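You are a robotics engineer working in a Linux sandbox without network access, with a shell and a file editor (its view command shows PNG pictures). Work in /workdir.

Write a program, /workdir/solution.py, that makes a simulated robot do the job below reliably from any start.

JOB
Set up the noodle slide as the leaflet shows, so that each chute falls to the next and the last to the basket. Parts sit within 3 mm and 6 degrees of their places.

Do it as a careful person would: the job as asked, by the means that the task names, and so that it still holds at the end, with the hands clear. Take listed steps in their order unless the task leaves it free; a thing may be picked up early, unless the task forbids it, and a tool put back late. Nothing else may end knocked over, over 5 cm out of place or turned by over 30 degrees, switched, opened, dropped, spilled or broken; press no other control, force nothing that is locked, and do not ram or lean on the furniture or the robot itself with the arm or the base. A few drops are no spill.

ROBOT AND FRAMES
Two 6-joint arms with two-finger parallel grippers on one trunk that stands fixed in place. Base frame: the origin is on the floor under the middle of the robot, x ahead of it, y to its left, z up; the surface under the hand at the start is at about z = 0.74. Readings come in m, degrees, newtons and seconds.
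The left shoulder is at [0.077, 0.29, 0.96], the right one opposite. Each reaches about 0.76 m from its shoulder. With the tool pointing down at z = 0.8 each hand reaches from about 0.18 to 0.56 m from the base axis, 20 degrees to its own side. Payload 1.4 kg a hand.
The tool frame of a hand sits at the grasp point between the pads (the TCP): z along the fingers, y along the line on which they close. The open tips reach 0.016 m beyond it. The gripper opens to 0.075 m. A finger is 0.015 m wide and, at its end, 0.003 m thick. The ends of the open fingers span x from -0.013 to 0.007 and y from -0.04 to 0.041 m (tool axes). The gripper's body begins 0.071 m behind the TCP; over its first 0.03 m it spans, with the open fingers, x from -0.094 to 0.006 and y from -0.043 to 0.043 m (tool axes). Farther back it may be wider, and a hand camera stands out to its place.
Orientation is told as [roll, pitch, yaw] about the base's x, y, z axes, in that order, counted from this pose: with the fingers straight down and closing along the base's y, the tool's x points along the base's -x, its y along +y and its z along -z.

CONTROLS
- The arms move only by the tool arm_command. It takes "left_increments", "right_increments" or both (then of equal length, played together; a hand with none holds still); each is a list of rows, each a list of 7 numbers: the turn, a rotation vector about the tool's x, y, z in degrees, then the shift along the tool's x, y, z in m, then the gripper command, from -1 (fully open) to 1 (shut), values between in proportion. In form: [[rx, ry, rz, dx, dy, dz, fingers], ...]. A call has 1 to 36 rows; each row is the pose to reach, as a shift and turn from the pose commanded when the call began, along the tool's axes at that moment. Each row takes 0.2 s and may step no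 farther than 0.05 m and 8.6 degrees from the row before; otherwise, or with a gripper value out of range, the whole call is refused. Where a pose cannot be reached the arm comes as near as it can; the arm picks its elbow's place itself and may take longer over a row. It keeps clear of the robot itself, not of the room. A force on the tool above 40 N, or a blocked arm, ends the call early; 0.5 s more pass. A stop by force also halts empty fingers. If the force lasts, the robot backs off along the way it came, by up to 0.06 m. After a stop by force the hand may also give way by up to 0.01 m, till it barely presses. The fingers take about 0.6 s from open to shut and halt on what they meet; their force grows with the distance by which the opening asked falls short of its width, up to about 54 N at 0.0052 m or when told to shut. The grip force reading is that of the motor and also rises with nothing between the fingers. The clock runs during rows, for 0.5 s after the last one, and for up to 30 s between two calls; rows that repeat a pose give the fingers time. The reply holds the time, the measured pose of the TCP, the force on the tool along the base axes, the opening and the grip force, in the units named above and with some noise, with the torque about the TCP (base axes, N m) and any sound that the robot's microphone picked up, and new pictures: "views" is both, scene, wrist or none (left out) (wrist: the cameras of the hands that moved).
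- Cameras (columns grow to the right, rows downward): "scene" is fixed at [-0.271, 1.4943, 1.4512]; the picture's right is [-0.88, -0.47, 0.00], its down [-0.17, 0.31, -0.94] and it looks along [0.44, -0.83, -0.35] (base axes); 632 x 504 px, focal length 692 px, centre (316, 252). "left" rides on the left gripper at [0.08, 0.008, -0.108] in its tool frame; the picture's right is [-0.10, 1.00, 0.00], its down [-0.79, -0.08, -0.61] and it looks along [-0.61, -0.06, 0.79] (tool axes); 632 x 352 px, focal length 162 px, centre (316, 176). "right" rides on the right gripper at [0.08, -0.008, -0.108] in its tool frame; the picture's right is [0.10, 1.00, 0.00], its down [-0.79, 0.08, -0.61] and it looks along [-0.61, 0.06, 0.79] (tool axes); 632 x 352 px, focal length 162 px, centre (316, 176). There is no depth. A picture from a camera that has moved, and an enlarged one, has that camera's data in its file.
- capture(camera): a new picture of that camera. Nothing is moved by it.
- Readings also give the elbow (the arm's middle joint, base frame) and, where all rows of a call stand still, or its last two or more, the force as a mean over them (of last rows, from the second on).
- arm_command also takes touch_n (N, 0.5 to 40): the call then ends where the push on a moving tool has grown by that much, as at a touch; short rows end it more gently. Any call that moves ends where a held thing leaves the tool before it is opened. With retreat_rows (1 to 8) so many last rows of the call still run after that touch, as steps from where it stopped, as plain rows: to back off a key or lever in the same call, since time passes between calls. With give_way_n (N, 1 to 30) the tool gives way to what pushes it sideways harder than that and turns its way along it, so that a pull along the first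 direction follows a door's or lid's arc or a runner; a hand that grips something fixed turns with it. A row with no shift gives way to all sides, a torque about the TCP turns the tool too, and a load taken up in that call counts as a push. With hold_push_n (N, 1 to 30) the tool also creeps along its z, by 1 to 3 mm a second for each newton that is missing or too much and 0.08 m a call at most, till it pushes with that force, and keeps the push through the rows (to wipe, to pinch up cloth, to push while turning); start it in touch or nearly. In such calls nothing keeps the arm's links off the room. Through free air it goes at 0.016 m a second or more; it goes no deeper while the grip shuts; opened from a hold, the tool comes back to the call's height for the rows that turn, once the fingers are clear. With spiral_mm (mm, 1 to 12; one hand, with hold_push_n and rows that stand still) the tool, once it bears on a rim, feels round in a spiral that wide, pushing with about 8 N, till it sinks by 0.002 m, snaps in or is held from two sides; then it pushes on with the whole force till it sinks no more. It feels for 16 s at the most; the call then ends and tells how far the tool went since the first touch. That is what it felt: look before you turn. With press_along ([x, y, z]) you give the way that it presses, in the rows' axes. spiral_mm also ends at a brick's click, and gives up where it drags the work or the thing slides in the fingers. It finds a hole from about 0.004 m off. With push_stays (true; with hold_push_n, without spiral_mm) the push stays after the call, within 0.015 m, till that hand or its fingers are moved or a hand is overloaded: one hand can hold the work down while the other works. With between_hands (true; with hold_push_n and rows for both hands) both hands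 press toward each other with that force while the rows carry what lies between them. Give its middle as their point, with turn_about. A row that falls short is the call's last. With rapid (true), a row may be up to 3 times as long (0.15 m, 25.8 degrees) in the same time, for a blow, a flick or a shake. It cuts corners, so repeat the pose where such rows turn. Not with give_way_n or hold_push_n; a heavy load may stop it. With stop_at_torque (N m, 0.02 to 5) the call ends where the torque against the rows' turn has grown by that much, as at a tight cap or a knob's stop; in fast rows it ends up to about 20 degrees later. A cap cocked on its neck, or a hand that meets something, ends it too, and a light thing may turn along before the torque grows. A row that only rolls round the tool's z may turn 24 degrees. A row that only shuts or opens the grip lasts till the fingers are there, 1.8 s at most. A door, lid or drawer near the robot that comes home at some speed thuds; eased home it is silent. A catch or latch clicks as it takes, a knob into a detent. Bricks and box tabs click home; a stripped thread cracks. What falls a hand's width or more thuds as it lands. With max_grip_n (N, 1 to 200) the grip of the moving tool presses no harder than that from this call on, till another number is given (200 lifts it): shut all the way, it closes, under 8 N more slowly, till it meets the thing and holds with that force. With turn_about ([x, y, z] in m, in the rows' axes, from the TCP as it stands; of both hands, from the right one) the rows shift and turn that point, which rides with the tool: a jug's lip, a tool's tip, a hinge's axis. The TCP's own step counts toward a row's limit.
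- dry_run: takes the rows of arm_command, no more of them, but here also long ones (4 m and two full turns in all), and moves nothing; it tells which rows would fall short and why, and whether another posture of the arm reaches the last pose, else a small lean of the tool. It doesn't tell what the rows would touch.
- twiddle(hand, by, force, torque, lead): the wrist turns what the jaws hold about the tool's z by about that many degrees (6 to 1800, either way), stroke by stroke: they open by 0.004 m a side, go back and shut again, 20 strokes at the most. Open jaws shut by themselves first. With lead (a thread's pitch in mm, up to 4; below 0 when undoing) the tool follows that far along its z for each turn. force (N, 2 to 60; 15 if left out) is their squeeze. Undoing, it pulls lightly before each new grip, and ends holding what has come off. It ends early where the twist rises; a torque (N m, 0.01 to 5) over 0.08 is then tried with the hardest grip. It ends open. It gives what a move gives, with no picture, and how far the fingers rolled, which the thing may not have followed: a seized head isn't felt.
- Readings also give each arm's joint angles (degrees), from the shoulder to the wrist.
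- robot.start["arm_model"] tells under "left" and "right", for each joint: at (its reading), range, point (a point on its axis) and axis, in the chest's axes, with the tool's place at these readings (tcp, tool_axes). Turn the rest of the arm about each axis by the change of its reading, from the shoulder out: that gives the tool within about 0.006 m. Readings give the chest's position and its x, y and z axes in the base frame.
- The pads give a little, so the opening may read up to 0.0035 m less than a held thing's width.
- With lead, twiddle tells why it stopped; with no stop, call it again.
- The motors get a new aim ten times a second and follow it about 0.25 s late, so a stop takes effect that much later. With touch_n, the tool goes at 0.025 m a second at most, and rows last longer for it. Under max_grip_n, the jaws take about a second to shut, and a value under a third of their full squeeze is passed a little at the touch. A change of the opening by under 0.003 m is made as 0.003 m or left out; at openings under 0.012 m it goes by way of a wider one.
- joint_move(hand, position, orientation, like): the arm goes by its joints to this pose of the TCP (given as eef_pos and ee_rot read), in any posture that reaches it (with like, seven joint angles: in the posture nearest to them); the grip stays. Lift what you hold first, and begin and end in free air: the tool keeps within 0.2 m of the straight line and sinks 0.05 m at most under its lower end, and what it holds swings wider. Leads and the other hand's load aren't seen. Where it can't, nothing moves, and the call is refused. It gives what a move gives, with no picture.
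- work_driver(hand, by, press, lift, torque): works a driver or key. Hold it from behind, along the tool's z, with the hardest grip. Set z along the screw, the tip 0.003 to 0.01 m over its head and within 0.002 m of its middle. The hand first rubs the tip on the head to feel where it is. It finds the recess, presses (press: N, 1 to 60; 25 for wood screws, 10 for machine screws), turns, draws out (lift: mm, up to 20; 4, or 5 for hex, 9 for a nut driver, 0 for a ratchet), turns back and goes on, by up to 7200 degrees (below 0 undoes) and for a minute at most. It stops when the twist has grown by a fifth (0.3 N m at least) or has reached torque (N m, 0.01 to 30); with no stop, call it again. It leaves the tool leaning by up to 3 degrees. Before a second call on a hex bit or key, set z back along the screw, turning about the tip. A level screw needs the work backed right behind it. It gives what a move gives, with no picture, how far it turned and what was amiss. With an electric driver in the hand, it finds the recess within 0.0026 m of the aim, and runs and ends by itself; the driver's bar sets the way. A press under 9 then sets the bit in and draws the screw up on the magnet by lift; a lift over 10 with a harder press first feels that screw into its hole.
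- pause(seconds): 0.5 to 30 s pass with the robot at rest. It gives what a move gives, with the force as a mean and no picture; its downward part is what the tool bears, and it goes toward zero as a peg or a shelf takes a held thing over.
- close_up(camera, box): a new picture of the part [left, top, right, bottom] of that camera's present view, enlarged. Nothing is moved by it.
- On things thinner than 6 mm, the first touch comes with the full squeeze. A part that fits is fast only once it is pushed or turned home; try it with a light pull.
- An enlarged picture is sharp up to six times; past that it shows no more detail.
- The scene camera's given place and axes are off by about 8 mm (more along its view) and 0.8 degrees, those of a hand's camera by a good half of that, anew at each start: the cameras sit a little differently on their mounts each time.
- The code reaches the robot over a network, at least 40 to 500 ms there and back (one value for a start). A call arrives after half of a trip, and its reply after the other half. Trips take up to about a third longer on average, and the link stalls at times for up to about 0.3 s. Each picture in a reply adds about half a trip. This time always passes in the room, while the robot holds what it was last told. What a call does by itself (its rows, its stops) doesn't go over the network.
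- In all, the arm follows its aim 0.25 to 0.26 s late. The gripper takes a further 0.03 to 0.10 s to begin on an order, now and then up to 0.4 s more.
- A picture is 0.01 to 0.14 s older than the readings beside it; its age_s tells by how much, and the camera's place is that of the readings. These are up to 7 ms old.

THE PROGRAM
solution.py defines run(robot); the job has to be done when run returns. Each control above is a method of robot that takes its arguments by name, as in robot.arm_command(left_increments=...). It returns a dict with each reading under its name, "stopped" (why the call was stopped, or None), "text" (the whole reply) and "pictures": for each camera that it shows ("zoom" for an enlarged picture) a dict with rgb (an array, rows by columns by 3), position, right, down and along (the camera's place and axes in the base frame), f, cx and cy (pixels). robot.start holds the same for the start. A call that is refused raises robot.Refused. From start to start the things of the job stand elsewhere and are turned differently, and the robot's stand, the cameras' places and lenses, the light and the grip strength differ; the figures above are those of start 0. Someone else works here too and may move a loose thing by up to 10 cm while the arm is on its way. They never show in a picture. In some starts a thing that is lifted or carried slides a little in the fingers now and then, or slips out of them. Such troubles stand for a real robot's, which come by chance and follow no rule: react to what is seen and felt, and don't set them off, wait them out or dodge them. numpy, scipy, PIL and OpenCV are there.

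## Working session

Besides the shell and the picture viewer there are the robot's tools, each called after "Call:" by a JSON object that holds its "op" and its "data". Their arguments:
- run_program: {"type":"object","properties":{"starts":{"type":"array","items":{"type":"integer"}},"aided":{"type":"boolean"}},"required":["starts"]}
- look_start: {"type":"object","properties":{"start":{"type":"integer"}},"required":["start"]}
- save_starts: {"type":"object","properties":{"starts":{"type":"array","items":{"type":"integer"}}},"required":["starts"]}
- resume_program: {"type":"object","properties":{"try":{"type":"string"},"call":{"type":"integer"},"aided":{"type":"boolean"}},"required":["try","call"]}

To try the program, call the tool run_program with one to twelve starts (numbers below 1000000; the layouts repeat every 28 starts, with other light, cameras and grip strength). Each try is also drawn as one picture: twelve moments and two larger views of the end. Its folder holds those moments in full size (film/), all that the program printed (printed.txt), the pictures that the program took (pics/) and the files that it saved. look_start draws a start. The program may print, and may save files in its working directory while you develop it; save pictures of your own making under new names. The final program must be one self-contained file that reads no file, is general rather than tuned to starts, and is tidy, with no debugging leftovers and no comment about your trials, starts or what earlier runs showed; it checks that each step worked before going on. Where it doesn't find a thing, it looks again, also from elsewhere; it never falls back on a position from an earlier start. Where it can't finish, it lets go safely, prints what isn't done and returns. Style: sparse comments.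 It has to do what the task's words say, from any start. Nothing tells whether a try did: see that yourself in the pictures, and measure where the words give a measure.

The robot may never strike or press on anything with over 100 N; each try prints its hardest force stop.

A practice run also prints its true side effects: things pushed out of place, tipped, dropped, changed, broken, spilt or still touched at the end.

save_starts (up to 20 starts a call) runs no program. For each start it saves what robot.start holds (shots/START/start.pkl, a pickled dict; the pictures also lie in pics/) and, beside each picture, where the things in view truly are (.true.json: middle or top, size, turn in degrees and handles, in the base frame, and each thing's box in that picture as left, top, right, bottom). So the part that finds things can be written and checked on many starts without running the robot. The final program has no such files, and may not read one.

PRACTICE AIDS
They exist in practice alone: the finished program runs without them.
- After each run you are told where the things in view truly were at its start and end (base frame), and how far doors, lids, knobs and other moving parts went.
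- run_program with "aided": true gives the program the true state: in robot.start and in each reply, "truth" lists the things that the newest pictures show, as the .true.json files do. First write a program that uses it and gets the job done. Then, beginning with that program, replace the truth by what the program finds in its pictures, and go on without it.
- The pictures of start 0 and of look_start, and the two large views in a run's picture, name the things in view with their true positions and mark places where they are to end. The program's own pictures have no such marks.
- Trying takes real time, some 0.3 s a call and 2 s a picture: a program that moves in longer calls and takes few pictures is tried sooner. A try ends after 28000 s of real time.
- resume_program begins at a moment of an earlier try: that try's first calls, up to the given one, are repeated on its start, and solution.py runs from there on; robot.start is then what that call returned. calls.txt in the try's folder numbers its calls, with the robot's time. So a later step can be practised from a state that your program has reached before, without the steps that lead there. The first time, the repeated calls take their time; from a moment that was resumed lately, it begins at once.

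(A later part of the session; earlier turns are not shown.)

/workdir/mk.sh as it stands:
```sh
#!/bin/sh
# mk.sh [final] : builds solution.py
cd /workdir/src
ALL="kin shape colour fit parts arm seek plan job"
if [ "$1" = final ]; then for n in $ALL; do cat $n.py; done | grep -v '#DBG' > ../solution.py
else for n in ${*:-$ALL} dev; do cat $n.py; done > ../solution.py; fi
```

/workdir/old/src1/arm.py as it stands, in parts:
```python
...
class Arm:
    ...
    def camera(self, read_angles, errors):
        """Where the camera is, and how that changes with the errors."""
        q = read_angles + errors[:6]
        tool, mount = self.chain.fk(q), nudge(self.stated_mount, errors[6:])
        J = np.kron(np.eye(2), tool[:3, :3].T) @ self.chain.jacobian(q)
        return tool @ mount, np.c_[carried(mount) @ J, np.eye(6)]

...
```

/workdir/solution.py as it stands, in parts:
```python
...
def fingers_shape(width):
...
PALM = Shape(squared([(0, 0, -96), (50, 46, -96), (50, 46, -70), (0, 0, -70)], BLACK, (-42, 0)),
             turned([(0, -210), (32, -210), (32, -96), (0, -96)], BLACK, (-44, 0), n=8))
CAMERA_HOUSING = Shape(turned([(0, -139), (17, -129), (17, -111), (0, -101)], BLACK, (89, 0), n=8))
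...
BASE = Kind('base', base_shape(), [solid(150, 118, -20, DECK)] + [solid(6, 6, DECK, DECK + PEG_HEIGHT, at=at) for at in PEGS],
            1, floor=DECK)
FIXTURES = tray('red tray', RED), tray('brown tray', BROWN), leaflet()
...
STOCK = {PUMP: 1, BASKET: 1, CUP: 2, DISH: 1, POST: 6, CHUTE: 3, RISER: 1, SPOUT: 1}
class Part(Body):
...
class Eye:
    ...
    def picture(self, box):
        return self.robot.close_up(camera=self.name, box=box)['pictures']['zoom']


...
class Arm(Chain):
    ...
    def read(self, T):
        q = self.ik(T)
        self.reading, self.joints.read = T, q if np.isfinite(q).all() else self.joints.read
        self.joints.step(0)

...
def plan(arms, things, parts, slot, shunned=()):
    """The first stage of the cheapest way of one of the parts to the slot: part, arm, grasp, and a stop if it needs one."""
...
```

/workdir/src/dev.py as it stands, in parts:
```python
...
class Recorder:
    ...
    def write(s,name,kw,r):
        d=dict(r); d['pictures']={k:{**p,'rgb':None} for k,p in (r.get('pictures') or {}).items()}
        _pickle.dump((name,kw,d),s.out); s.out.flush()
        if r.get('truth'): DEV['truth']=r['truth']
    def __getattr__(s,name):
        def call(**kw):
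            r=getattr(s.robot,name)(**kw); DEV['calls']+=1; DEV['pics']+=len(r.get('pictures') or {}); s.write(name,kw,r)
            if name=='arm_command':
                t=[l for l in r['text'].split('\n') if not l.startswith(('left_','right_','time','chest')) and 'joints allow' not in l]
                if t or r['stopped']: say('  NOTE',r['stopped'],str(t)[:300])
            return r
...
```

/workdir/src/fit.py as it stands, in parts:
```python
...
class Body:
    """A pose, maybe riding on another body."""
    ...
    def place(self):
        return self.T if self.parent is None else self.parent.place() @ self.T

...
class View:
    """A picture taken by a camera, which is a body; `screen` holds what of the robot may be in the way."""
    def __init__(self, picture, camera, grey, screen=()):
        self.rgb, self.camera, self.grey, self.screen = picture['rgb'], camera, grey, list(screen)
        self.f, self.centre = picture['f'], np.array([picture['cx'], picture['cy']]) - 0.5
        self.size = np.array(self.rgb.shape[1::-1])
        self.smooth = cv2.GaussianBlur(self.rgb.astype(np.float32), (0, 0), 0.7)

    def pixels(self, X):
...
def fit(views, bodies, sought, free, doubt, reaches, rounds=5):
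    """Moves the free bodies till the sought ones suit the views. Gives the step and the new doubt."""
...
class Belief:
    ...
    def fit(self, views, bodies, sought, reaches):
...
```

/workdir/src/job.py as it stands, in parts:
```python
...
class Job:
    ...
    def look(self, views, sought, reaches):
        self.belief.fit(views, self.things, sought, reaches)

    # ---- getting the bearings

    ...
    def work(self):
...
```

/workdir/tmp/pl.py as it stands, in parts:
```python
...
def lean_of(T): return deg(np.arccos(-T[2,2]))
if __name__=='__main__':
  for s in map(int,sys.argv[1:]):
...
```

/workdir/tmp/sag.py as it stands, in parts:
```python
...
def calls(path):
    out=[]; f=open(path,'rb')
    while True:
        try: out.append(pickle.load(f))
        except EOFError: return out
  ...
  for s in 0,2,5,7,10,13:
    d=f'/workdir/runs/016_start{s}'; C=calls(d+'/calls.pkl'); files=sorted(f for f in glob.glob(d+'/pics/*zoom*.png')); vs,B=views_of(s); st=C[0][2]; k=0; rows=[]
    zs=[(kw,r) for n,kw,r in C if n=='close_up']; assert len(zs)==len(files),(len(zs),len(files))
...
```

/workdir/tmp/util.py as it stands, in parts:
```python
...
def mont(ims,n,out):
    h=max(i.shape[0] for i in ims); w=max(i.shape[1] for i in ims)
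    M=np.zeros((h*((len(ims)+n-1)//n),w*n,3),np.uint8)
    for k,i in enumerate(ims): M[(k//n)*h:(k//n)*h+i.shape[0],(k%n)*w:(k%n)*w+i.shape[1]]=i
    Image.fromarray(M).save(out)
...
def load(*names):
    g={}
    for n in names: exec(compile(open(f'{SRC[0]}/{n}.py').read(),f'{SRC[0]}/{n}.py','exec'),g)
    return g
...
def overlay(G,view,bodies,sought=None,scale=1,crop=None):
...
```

```bash
cd /workdir/src && python3 - <<'E'
s=open('fit.py').read()
s=s.replace("        self.size = np.array(self.rgb.shape[1::-1])\n","        self.size = np.array(self.rgb.shape[1::-1])\n        self.n = picture.get('n')  #DBG\n")
open('fit.py','w').write(s)
s=open('job.py').read()
s=s.replace("        self.belief.fit(views, self.things, sought, reaches)\n","        self.belief.fit(views, self.things, sought, reaches)\n        snap(self, views, sought)  #DBG\n")
open('job.py','w').write(s)
s=open('dev.py').read()
s=s.replace("            if name=='arm_command':\n","            for p in (r.get('pictures') or {}).values(): p['n']=DEV['calls']\n            if name=='arm_command':\n")
s+='''def snap(job,views,sought):
    if DEV.get('replay'): return
    if 'snaps' not in DEV: DEV['snaps']=open('snaps.pkl','wb')
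    for v in views:
        scr=[('palm' if b.shape is PALM else 'cam' if b.shape is CAMERA_HOUSING else 2*abs(b.shape.points[:,1]).min(),b.place()) for b in v.screen]
        _pickle.dump((v.n,v.camera.place(),v.f,v.centre,v.grey,scr,[(t.kind.name,t.place(),t in sought) for t in job.things]),DEV['snaps'])
    DEV['snaps'].flush()
'''
open('dev.py','w').write(s)
E
cd ../tmp && cat > show.py <<'E'
# show.py run n n n ... : overlays of the fitted outlines (yellow = matched)
from util import *
G=load('kin','shape','colour','fit','parts'); globals().update(G)
KINDS={k.name:k for k in (*STOCK,*FIXTURES,BASE)}
def stream(path):
    out=[]; f=open(path,'rb')
    while True:
        try: out.append(pickle.load(f))
        except Exception: return out
def rundir(r): return glob.glob(f'/workdir/runs/{r.replace(":","_start")}')[0]
def scene_of(d,n,snaps=None):
    sn=[s for s in (snaps or stream(d+'/snaps.pkl')) if s[0]==n]
    rgb=np.array(Image.open(f'{d}/pics/{n:03d}_zoom.png').convert('RGB'))
    if not sn: return rgb,None,None
    _,T,f,c,grey,scr,ths=sn[-1]
    v=View(dict(rgb=rgb,f=f,cx=c[0]+.5,cy=c[1]+.5),Body(T),grey,[Body(P,PALM if k=='palm' else CAMERA_HOUSING if k=='cam' else fingers_shape(k)) for k,P in scr])
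    things=[Part(KINDS[k],P) for k,P,_ in ths]
    return v,things,[t for t,x in zip(things,ths) if x[2]]
if __name__=='__main__':
    d=rundir(sys.argv[1]); snaps=stream(d+'/snaps.pkl'); ims=[]
    for n in map(int,sys.argv[2:]):
        v,things,sought=scene_of(d,n,snaps)
        im=v if things is None else overlay(G,v,things,sought)
        if im.shape[0]>352 and len(sys.argv)>4: im=cv2.resize(im,None,fx=352/504,fy=352/504,interpolation=cv2.INTER_AREA)
        cv2.putText(im,str(n),(4,16),0,0.6,(255,0,0),2); ims.append(im)
    mont(ims,2,'/workdir/tmp/a.png')
E
cat > replay.py <<'E'
# replay.py run [own] : runs solution.py (or the run's own) on the recorded replies
from show import *
class Done(BaseException): pass
class Fake:
    class Refused(Exception): pass
    def __init__(s,d,until=1e9):
        s.d,s.calls,s.n,s.until=d,stream(d+'/calls.pkl'),0,until; s.start=s.fill(0)
    def fill(s,n):
        r=s.calls[n][2]
        for k,p in r['pictures'].items(): p['rgb']=np.array(Image.open(f'{s.d}/pics/{n:03d}_{k}.png').convert('RGB')); p['n']=n
        return r
    def __getattr__(s,name):
        def call(**kw):
            s.n+=1
            if s.n>=len(s.calls) or s.n>s.until: raise Done('end')
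            if s.calls[s.n][0]!=name: raise Done('diverged at %d'%s.n)
            r=s.fill(s.n); D=s.G['DEV']; D['calls']=s.n; D['truth']=r.get('truth') or D['truth']; return r
        return call
def replay(r,own=False,until=1e9):
    d=rundir(r); g={'__name__':'sol'}; exec(compile(open(d+'/solution.py' if own else '/workdir/solution.py').read(),'solution.py','exec'),g)
    g['DEV'].update(replay=True,logname='/workdir/tmp/replay.log'); f=Fake(d,until); f.G=g; job=g['Job'](f)
    try: job.work()
    except Done as e: print(e)
    return job,g
if __name__=='__main__': replay(sys.argv[1],len(sys.argv)>2)
E
cd .. && ./mk.sh
```

```text
(no output)
```

Call:
{"op": "run_program", "data": {"starts": [0], "aided": true}}

```text
start 0: the program ran to its end; ended at 430 s after 179 calls; force stops 0; side effects: none; picture: runs/017_start0/film.png
truly, at the start (base frame, m): noodle slide base middle [0.499, 0.03, 0.757], turned -91.0 degrees; post piece middle [0.439, -0.18, 0.776], turned -90.0 degrees; bamboo chute middle [0.458, 0.307, 0.77], turned -92.0 degrees; post piece middle [0.577, -0.424, 0.776], turned -47.0 degrees; post piece middle [0.439, -0.24, 0.776], turned -90.0 degrees; bamboo chute middle [0.532, 0.304, 0.77], turned -92.0 degrees; post piece middle [0.503, -0.171, 0.776], turned 114.0 degrees; post piece middle [0.439, -0.3, 0.776], turned -90.0 degrees; post piece middle [0.514, -0.267, 0.776], turned -131.0 degrees; bamboo chute middle [0.689, 0.356, 0.765], turned -10.0 degrees; dipping cup middle [0.445, -0.37, 0.77], turned -90.0 degrees; dipping cup middle [0.507, -0.432, 0.77], turned -90.0 degrees; noodle basket middle [0.554, 0.471, 0.764], turned -92.0 degrees; spring onion dish middle [0.469, 0.474, 0.757], turned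 -92.0 degrees; water pump middle [0.583, -0.19, 0.77], turned -90.0 degrees; riser pipe middle [0.592, -0.375, 0.848], turned -90.0 degrees
truly, at the end (base frame, m): noodle slide base middle [0.499, 0.03, 0.757], turned -91.0 degrees; post piece middle [0.439, -0.18, 0.776], turned -90.0 degrees; bamboo chute middle [0.458, 0.307, 0.77], turned -92.0 degrees; post piece middle [0.577, -0.424, 0.776], turned -47.0 degrees; post piece middle [0.439, -0.24, 0.776], turned -90.0 degrees; bamboo chute middle [0.532, 0.304, 0.77], turned -92.0 degrees; post piece middle [0.503, -0.171, 0.776], turned 114.0 degrees; post piece middle [0.439, -0.3, 0.776], turned -90.0 degrees; post piece middle [0.514, -0.267, 0.776], turned -131.0 degrees; bamboo chute middle [0.689, 0.356, 0.765], turned -10.0 degrees; dipping cup middle [0.503, -0.081, 0.783], turned -25.0 degrees; dipping cup middle [0.506, -0.012, 0.779], turned -83.0 degrees; noodle basket middle [0.427, -0.059, 0.765], turned 89.0 degrees; spring onion dish middle [0.469, 0.474, 0.757], turned -92.0 degrees; water pump middle [0.582, -0.092, 0.771], turned -91.0 degrees; riser pipe middle [0.592, -0.375, 0.848], turned -90.0 degrees
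```

```bash
cd /workdir && cut -c1-190 runs/017_start0/log.txt
```

```text
[0 p0 0s]   go right 1 (350 -435 1173 y-25 t105)
[1 p0 1s]   go left 1 (330 100 1010 y-20 t165)
[3 p1 3s] base [np.float64(0.5), np.float64(0.59), np.float64(0.42), np.float64(0.9), np.float64(0.0), np.float64(0.0), np.float64(0.46), np.float64(0.0)]
[4 p2 3s]   go left 1 (424 119 920 y-70 t175)
[6 p3 5s]   go left 1 (384 39 920 y20 t170)
[8 p4 7s]   go left 1 (364 69 890 y-20 t135)
[10 p5 8s]   go left 1 (474 69 900 y-10 t150)
[13 p7 10s] calibrated left 0.94 0.79 [-0.39 -0.08  0.23 -1.6  -0.78  2.59] (506 31 740 y-91 t0)
[13 p7 10s]   go left 1 (340 60 1010 y0 t165)
[14 p7 11s]   go left 1 (350 435 1173 y25 t105)
[15 p7 12s]   go right 1 (330 -100 1010 y20 t165)
[17 p8 14s]   go right 1 (425 -50 920 y70 t175)
[19 p9 16s]   go right 1 (385 30 920 y-20 t170)
[21 p10 18s]   go right 1 (365 0 890 y20 t135)
[23 p11 20s]   go right 1 (475 0 900 y10 t150)
[26 p13 22s] calibrated right 0.96 0.83 [-0.02  0.46 -0.34 -0.61  0.47 -1.89] (505 29 740 y-91 t0)
[26 p13 22s]   go right 1 (340 -60 1010 y-0 t165)
[27 p13 22s]   go left 1 (350 435 1173 y25 t105)
[28 p13 23s]   go right 1 (350 -435 1173 y-25 t105)
[30 p14 25s] scene 0.88 526 (504 30 740 y-91 t0)
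[30 p14 25s]   go left 1 (340 60 1010 y0 t165)
[32 p15 27s]   go left 1 (470 150 1010 y0 t165)
[34 p16 28s]   go left 1 (340 260 1010 y0 t165)
[36 p17 29s]   go left 1 (500 330 1010 y-0 t165)
[38 p18 31s]   go left 1 (340 420 1010 y-0 t165)
[40 p19 32s]   go left 1 (470 510 1010 y0 t159)
[42 p20 34s]   go left 1 (350 435 1173 y25 t105)
[43 p20 35s]   go right 1 (340 -60 1010 y-0 t165)
[45 p21 37s]   go right 1 (470 -150 1010 y-0 t165)
[47 p22 38s]   go right 1 (340 -260 1010 y-0 t165)
[49 p23 40s]   go right 1 (500 -330 1010 y0 t165)
[51 p24 41s]   go right 1 (340 -420 1010 y0 t165)
[53 p25 43s]   go right 1 (470 -510 1010 y-0 t159)
[55 p26 47s] find red tray 0.78(521 -311 740 y-0 t0)* 0.43(521 -352 739 y0 t0)
[55 p26 48s] find brown tray 0.88(540 367 740 y-2 t0)* 0.43(541 407 740 y-3 t0) 0.40(543 442 740 y-3 t0)
[55 p26 56s] find leaflet 0.98(730 -28 744 y-4 t1)* 0.72(726 -91 744 y-4 t0) 0.73(729 -75 742 y-4 t1) 0.83(729 -35 745 y-6 t1)
[55 p26 60s] find chute 0.77(462 306 747 y-92 t1)* 0.85(538 303 747 y-93 t2)* 0.90(695 355 738 y-10 t1)* 0.47(544 337 747 y85 t7) 0.55(648 363 742 y168 t8)
[55 p26 62s] find post 0.93(518 -268 746 y50 t0)* 0.94(443 -241 746 y-0 t0)* 0.94(443 -301 746 y1 t0)* 0.93(581 -425 746 y44 t0)* 0.92(443 -181 746 y2 t0)* 0.92(508 -172 746 y25 t0)*
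[55 p26 62s] find cup 0.75(449 -371 746 y-2 t1)* 0.77(510 -434 745 y10 t1)*
[55 p26 63s] find basket 0.98(559 470 747 y88 t0)* 0.50(444 -570 736 y129 t1) 0.45(384 -576 743 y2 t2)
[55 p26 63s] find pump 0.92(588 -191 745 y89 t1)* 0.56(359 -578 740 y92 t1)
[55 p26 63s] find spout 0.80(648 -269 739 y82 t2)*
[55 p26 64s] find dish 0.88(474 473 749 y-5 t1)*
[55 p26 68s] find riser 0.84(596 -376 746 y-10 t0)*
[55 p26 68s] PICK 0 pump right 0.15 (588 -191 745 y89 t1) lean 30.57 False
[55 p26 68s]   go right 2 (557 -191 832 y-4 t150)
[57 p27 75s]   inspect 0.97 158 [ 2.   0.1 -1.1 -0.  -0.4  0.3] (588 -189 744 y90 t1) ERR(2 2 -1 y0 t1/0)
[59 p27 76s]   reach [ 2.7  1.  -0.2  0.4 -0.4  0.3] [ 1.4  0.8  0.5  0.4 -0.1 -0.3]
[60 p27 78s]   width 39.9 40.0
[61 p28 79s]   gripped 0.95 [ 0.5 -1.3  0.2  0.1  0.4  0.3] [0.2 0.3 0.2 0.3 0.2 0.3]
[62 p28 81s] put pump slot 0.14
[62 p28 81s]   go right 2 (587 -94 823 y-2 t151)
[66 p31 85s]   in hand 0.98 0.53 [ 0.   0.   0.3  0.  -1.4 -0.2]
[66 p31 85s]   measured 0.94/386 0.96/899 [ 0.   0.1  0.3 -0.2 -1.3 -0.4] [0.1 0.2 0.1 0.2 0.1 0.2] ERR(1 1 0 y-0 t1/1)
[67 p31 88s]   rehearse 25.0 [-3.2  0.1  1.1  0.2  0.8  0.1] False [ 0.6 -0.9  0.1]
[68 p31 90s]   rehearse 20.0 [-0.1  0.7  0.3  0.2  0.2  0. ] False [ 0.5 -0.2  0.6]
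[69 p31 92s]   rehearse 20.0 [-1.1 -0.2 -1.  -0.1  0.  -0. ] False [0.7 0.  0.1]
[70 p31 94s]   rehearse 20.0 [-0.7  0.4  0.6 -0.1 -0.1 -0. ] False [-2.3 -1.9  0.2]
[71 p31 96s]   rehearse 20.0 [ 0.6 -0.7 -0.7 -0.1  0.  -0.1] False [-2.9  0.1  0.6]
[72 p31 98s]   rehearse 20.0 [ 0.6  0.   0.4  0.  -0.1 -0.1] False [-0.2 -0.6  1. ]
[73 p31 100s]   rehearse 20.0 [-0.4  0.5 -0.4 -0.1 -0.1 -0. ] False [-0.3 -0.7  0.1]
[76 p33 103s]   in hand 0.98 0.07 [-0.1 -0.1  0.   0.1 -0.1  0.1]
[76 p33 104s]   measured 0.95/328 0.98/683 [-0.   0.  -0.  -0.1 -0.1 -0.1] [0.1 0.2 0.1 0.2 0.2 0.2] ERR(2 0 0 y-0 t0/0)
[76 p33 104s]   rehearse 20.0 [-0.3  0.6  0.4 -0.1 -0.  -0.4] True [ 0.  -0.5  1.2]
[77 p33 105s]   step 17.0 [ 0.1 -0.5 17.  -0.2 -0.  -0.2] [-1.2 -0.7  0.5]
[78 p33 105s]   step 14.0 [ 0.4 -0.7 14.1 -0.2 -0.  -0.2] [-0.1  0.   0.7]
[79 p33 106s]   step 11.0 [ 0.4 -0.  11.4 -0.2  0.  -0.2] [-0.6  0.6  0.2]
[80 p33 107s]   step 8.0 [ 0.3  0.4  8.9 -0.2  0.  -0.1] [ 0.5 -0.2 -0.3]
[81 p33 108s]   step 5.0 [ 0.5  0.2  6.3 -0.2  0.  -0.1] [ 0.9  0.1 -0.2]
[82 p33 109s]   step 2.0 [ 0.5 -0.   3.4 -0.2  0.  -0.1] [0.2 1.  1. ]
[83 p33 110s]   step -1.0 [ 0.8 -0.1 -0.6 -0.2  0.  -0.1] [-1.4 -1.4  1.1]
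[84 p33 111s]   step -4.0 [ 0.4 -0.  -1.3 -0.2  0.1 -0.1] [-2.5 -1.1  5. ]
[85 p33 111s]   step -7.0 [ 1.9 -0.9 -1.9 -0.3 -0.3 -0. ] [ 1.1  1.4 10.4]
[89 p35 115s]   seated? pump [ 1.7  0.2 -1.1 -0.3 -0.8 -0.4] 0.97 233 ERR(1 1 -0 y-0 t1/0)
[89 p35 115s] PICK 1 basket left 0.13 (559 470 747 y88 t0) lean 22.77 False
[89 p35 115s]   go right 2 (350 -435 1173 y-25 t105)
[90 p35 117s]   go left 2 (558 447 838 y86 t158)
[92 p36 119s]   inspect 0.89 244 [-0.6 -2.9  0.1  0.4 -0.3 -0.4] (562 469 747 y87 t1) ERR(-0 -1 2 y-0 t1/0)
[94 p36 121s]   reach [-1.1  3.6 -2.7  0.7  0.5 -0.2] [-0.7  0.6 -0.8  0.   0.1 -0.1]
[95 p36 122s]   width 55.5 56.0
[96 p37 123s]   gripped 0.89 [ 2.7  0.1 -1.   0.  -0.   0.1] [0.3 0.2 0.3 0.2 0.3 0.3]
[97 p37 124s] put basket slot 0.52
[97 p37 125s]   go left 3 (432 -58 822 y-92 t158)
[102 p40 132s]   in hand 0.93 0.06 [ 0.   0.  -0.1 -0.   0.  -0. ]
[102 p40 132s]   measured 0.92/642 0.98/859 [-0.1  0.   0.   0.1 -0.1 -0. ] [0.2 0.1 0.1 0.1 0.1 0.1] ERR(-0 -0 1 y0 t1/1)
[103 p40 134s]   rehearse 25.0 [-0.2  2.3  3.2  0.5  0.   0.4] False [-0.7  0.8  2. ]
[104 p40 136s]   rehearse 20.0 [-0.2 -0.9 -0.3 -0.2 -0.1 -0.2] False [0.4 0.9 1.3]
[105 p40 137s]   rehearse 20.0 [-1.1 -0.2 -1.4  0.   0.2 -0.2] False [-3.3  2.7  1. ]
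[106 p40 139s]   rehearse 20.0 [ 0.8 -0.8  0.7 -0.2  0.  -0. ] False [-0.4  1.2  1.8]
[109 p42 142s]   in hand 0.95 0.07 [ 0.   0.  -0.1 -0.2  0.   0. ]
[109 p42 142s]   measured 0.97/546 0.98/677 [-0.   0.  -0.1  0.  -0.1 -0. ] [0.2 0.1 0.1 0.1 0.1 0.1] ERR(0 -0 1 y-0 t0/0)
[109 p42 142s]   rehearse 20.0 [-0.4 -0.5 -1.4 -0.1  0.  -0.1] True [-0.7  0.7  1.9]
[110 p42 143s]   step 17.0 [-0.4 -0.1 17.1  0.   0.  -0.2] [1.  0.7 1. ]
[111 p42 144s]   step 14.0 [-0.2 -0.2 13.7 -0.   0.  -0.1] [ 0.2 -1.1  1.2]
[112 p42 144s]   step 11.0 [-1.2 -0.7 11.2 -0.   0.1 -0.2] [0.3 0.4 2. ]
[113 p42 145s]   step 8.0 [-0.7 -0.3  8.  -0.   0.1 -0.2] [0.  0.8 2.7]
[114 p42 146s]   step 5.0 [-1.4  0.4  3.5  0.1  0.3 -0.2] [-4.1  3.5 -0.1]
[115 p42 146s]   step 2.0 [-0.8 -0.6  1.7 -0.1  0.1 -0.2] [-0.7  0.1  1.5]
[116 p42 147s]   step -1.0 [-1.   0.2 -0.4  0.   0.2 -0.2] [0.1 0.6 3.4]
[117 p42 148s]   step -4.0 [-0.6 -0.2 -1.2 -0.1  0.3 -0.1] [-4.8  4.9  7.7]
[118 p42 148s]   step -7.0 [-0.5  0.1 -1.9 -0.   0.4 -0.2] [-4.7  4.4 12. ]
[122 p44 152s]   seated? basket [-0.5 -1.1 -0.6 -0.1  0.1 -0. ] 0.99 370 ERR(-0 -1 0 y-0 t0/0)
[122 p44 152s] PICK 2 cup right 0.06 (510 -434 745 y10 t1) lean 13.73 False
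[122 p44 152s]   go left 2 (350 435 1173 y25 t105)
[123 p44 155s]   go right 2 (499 -440 842 y21 t167)
[125 p45 157s]   inspect 0.71 201 [ 0.4  1.9  0.2  0.5 -0.6 -0.2] (511 -432 746 y10 t1) ERR(2 1 0 y-5 t1/0)
[127 p45 158s]   reach [ 1.6  0.8 -1.6  0.5 -0.1 -0.2] [-0.8 -0.1 -0.5  0.2  0.1  0.1]
[128 p45 160s]   width 51.5 53.0
[129 p46 160s]   gripped 0.54 [ 1.8  1.2 -1.1 -0.9 -1.3 -1.4] [0.5 0.2 0.3 0.2 0.3 2. ]
[130 p46 162s] put cup slot 0.01
[130 p46 164s]   go right 4 (511 -14 825 y31 t164)
[134 p49 170s]   in hand 0.48 0.15 [ 0.  -0.   0.1  0.2  0.  -0.1]
[134 p49 170s]   measured 0.48/531 0.97/1190 [ 0.1  0.   0.6 -0.1  0.9 -0.6] [0.2 0.2 0.1 0.2 0.2 1.4] ERR(-0 0 -0 y-7 t0/1)
[135 p49 172s]   rehearse 17.5 [-0.6 -0.   3.8 -0.   0.3  0. ] False [ 0.  -1.1  0.9]
[138 p51 174s]   in hand 0.49 1.61 [-2.   0.6  1.  -0.6 -2.3  0.3]
[138 p51 175s]   measured 0.52/398 0.95/814 [-0.3  0.9 -0.1 -1.1 -0.5  0.6] [0.2 0.2 0.1 0.2 0.2 1.3] ERR(0 -1 0 y-7 t1/1)
[138 p51 175s]   rehearse 12.5 [ 0.4 -1.4 -1.9 -1.3 -0.1  0.2] False [1.  0.  0.7]
[139 p51 176s]   rehearse 12.5 [-1.1 -0.5 -1.2  0.3  0.   0.1] False [2.  0.9 0.9]
[140 p51 178s]   rehearse 12.5 [ 0.8  0.5  1.2  0.5 -0.2 -0. ] True [-1.   0.6  2. ]
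[141 p51 179s]   step 9.5 [ 0.4  0.4 10.   0.4 -0.1 -0. ] [-0.7 -0.7  1. ]
[142 p51 179s]   step 6.5 [ 0.9  0.3  7.5  0.4 -0.1 -0. ] [-1.1 -0.9  1.8]
[143 p51 180s]   step 3.5 [ 0.7  0.   6.   0.6 -0.  -0. ] [3.7 2.  6.6]
[144 p51 181s]   step 0.5 [-0.4  0.2  4.2  0.6 -0.  -0. ] [3.4 0.7 9.7]
[145 p51 182s]   step -2.5 [-1.2 -1.4  2.5  0.5  0.2 -0.1] [ 2.2 -0.1 11.1]
[146 p51 183s]   step -5.5 [-1.4 -1.4  1.6  0.5  0.3 -0.1] [-5.8 -3.7 11.5]
[150 p53 187s]   seated? cup [-0.9 -0.5 -0.4 -0.3  0.8  1.2] 0.65 310 ERR(-1 -0 0 y-7 t1/0)
[150 p53 187s] PICK 3 cup right 0.02 (449 -371 746 y-2 t1) lean 14.18 False
[150 p53 187s]   go right 3 (435 -372 844 y-1 t166)
[152 p54 189s]   inspect 0.68 220 [-1.2 -1.1 -0.9 -0.1  0.5 -3.9] (447 -372 745 y-6 t1) ERR(1 -2 0 y-6 t1/0)
[154 p54 191s]   reach [ 1.1 -0.9 -1.9 -0.3 -0.  -0.7] [-0.7  0.4 -1.3 -0.   0.3 -0.3]
[155 p54 192s]   width 51.3 53.0
[156 p55 193s]   gripped 0.53 [ 0.1 -0.9 -0.9  0.7 -0.6  2.2] [0.4 0.2 0.3 0.3 0.3 1.8]
[157 p55 194s] put cup slot 0.16
[157 p55 194s]   go right 3 (509 -84 824 y52 t165)
[161 p58 200s]   in hand 0.57 0.67 [ 0.   0.1  1.  -0.1  0.9 -0.2]
[161 p58 200s]   measured 0.50/509 0.95/1189 [ 0.1  0.1  0.8 -0.1  1.  -0.1] [0.2 0.2 0.1 0.2 0.2 1.4] ERR(0 0 0 y-4 t1/1)
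[164 p60 203s]   in hand 0.54 1.21 [ 0.2 -0.7 -0.7  1.7 -0.6 -0.5]
[164 p60 203s]   measured 0.46/364 0.97/828 [ 1.1 -0.7 -1.6  1.4  0.  -0.3] [0.3 0.2 0.1 0.2 0.2 1.4] ERR(0 1 -1 y-4 t1/1)
[164 p60 203s]   rehearse 17.5 [0.1 2.7 0.  0.9 1.  0.3] False [-7.  -3.4 -0.2]
[165 p60 205s]   rehearse 12.5 [-2.6 -2.   2.6 -0.7 -0.5  0.3] False [0.3 0.2 1. ]
[166 p60 207s]   rehearse 12.5 [-0.4 -2.  -0.3 -0.7 -0.2  0.1] False [-5.8 -3.   0.7]
[167 p60 209s]   rehearse 12.5 [ 1.  -0.3  0.7 -0.4 -0.5  0. ] True [0.  0.  0.8]
[168 p60 209s]   step 9.5 [ 1.1 -0.5 10.5 -0.4 -0.5  0. ] [ 0.1 -0.5  0.7]
[169 p60 210s]   step 6.5 [ 1.2 -1.   7.1 -0.4 -0.5 -0.1] [ 0.3 -1.4  1.3]
[170 p60 211s]   step 3.5 [ 0.7 -0.9  5.5 -0.4 -0.5 -0.1] [-0.7  0.4  4.3]
[171 p60 212s]   step 0.5 [ 0.9 -0.7  4.6 -0.3 -0.4 -0.1] [-5.9 -2.4  6.8]
[172 p60 212s]   step -2.5 [ 1.5  0.5  3.1 -0.1 -0.7 -0.2] [-2.7  0.4  9.3]
[173 p60 213s]   step -5.5 [ 1.3  2.2  0.8  0.3 -0.7 -0.3] [ 0.3  1.8 12.3]
[177 p62 217s]   seated? cup [ 2.1 -2.6  3.6 -7.9 -7.   0.4] 0.75 330 ERR(1 -0 -0 y-6 t11/11)
[177 p62 217s] SETBACK the cup is not seated
[177 p62 217s]   go left 1 (350 435 1173 y25 t105)
[178 p62 218s]   go right 2 (350 -435 1173 y-25 t105)
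```

```bash
cd /workdir && ls src tmp runs && wc -l src/*.py && cat mk.sh
```

```text
runs:
002_start0
003_start7
004_start0
005_start11
006_start0
007_start0
008_start0
009_start0
010_start0
011_start0
012_start0
013_start0
015_start1
015_start12
015_start13
015_start4
015_start7
015_start9
016_start0
016_start10
016_start13
016_start2
016_start5
016_start7
017_start0

src:
arm.py
colour.py
dev.py
fit.py
job.py
kin.py
parts.py
plan.py
seek.py
shape.py
xa.py

tmp:
PF.pkl
a.png
a3.py
b.png
cal1.py
cams1.pkl
chk.py
col.pkl
col.py
fing.py
geo1.py
geo2.py
geo3.py
geo4.py
geo5.py
lf.py
m0.png
m1.png
m1.py
mont.py
o1.txt
o2.txt
pl.py
q.py
replay.py
sag.pkl
sag.py
shapes.pkl
show.py
shp.py
sk.py
sp.py
sp2.py
sv.py
util.py
v1.py
v2.py
v3.py
v4.py
v5.py
  141 src/arm.py
   39 src/colour.py
   53 src/dev.py
  324 src/fit.py
  362 src/job.py
  153 src/kin.py
  213 src/parts.py
  129 src/plan.py
  163 src/seek.py
  118 src/shape.py
   91 src/xa.py
 1786 total
#!/bin/sh
# mk.sh [final] : builds solution.py
cd /workdir/src
ALL="kin shape colour fit parts arm seek plan job"
if [ "$1" = final ]; then for n in $ALL; do cat $n.py; done | grep -v '#DBG' > ../solution.py
else for n in ${*:-$ALL} dev; do cat $n.py; done > ../solution.py; fi
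```

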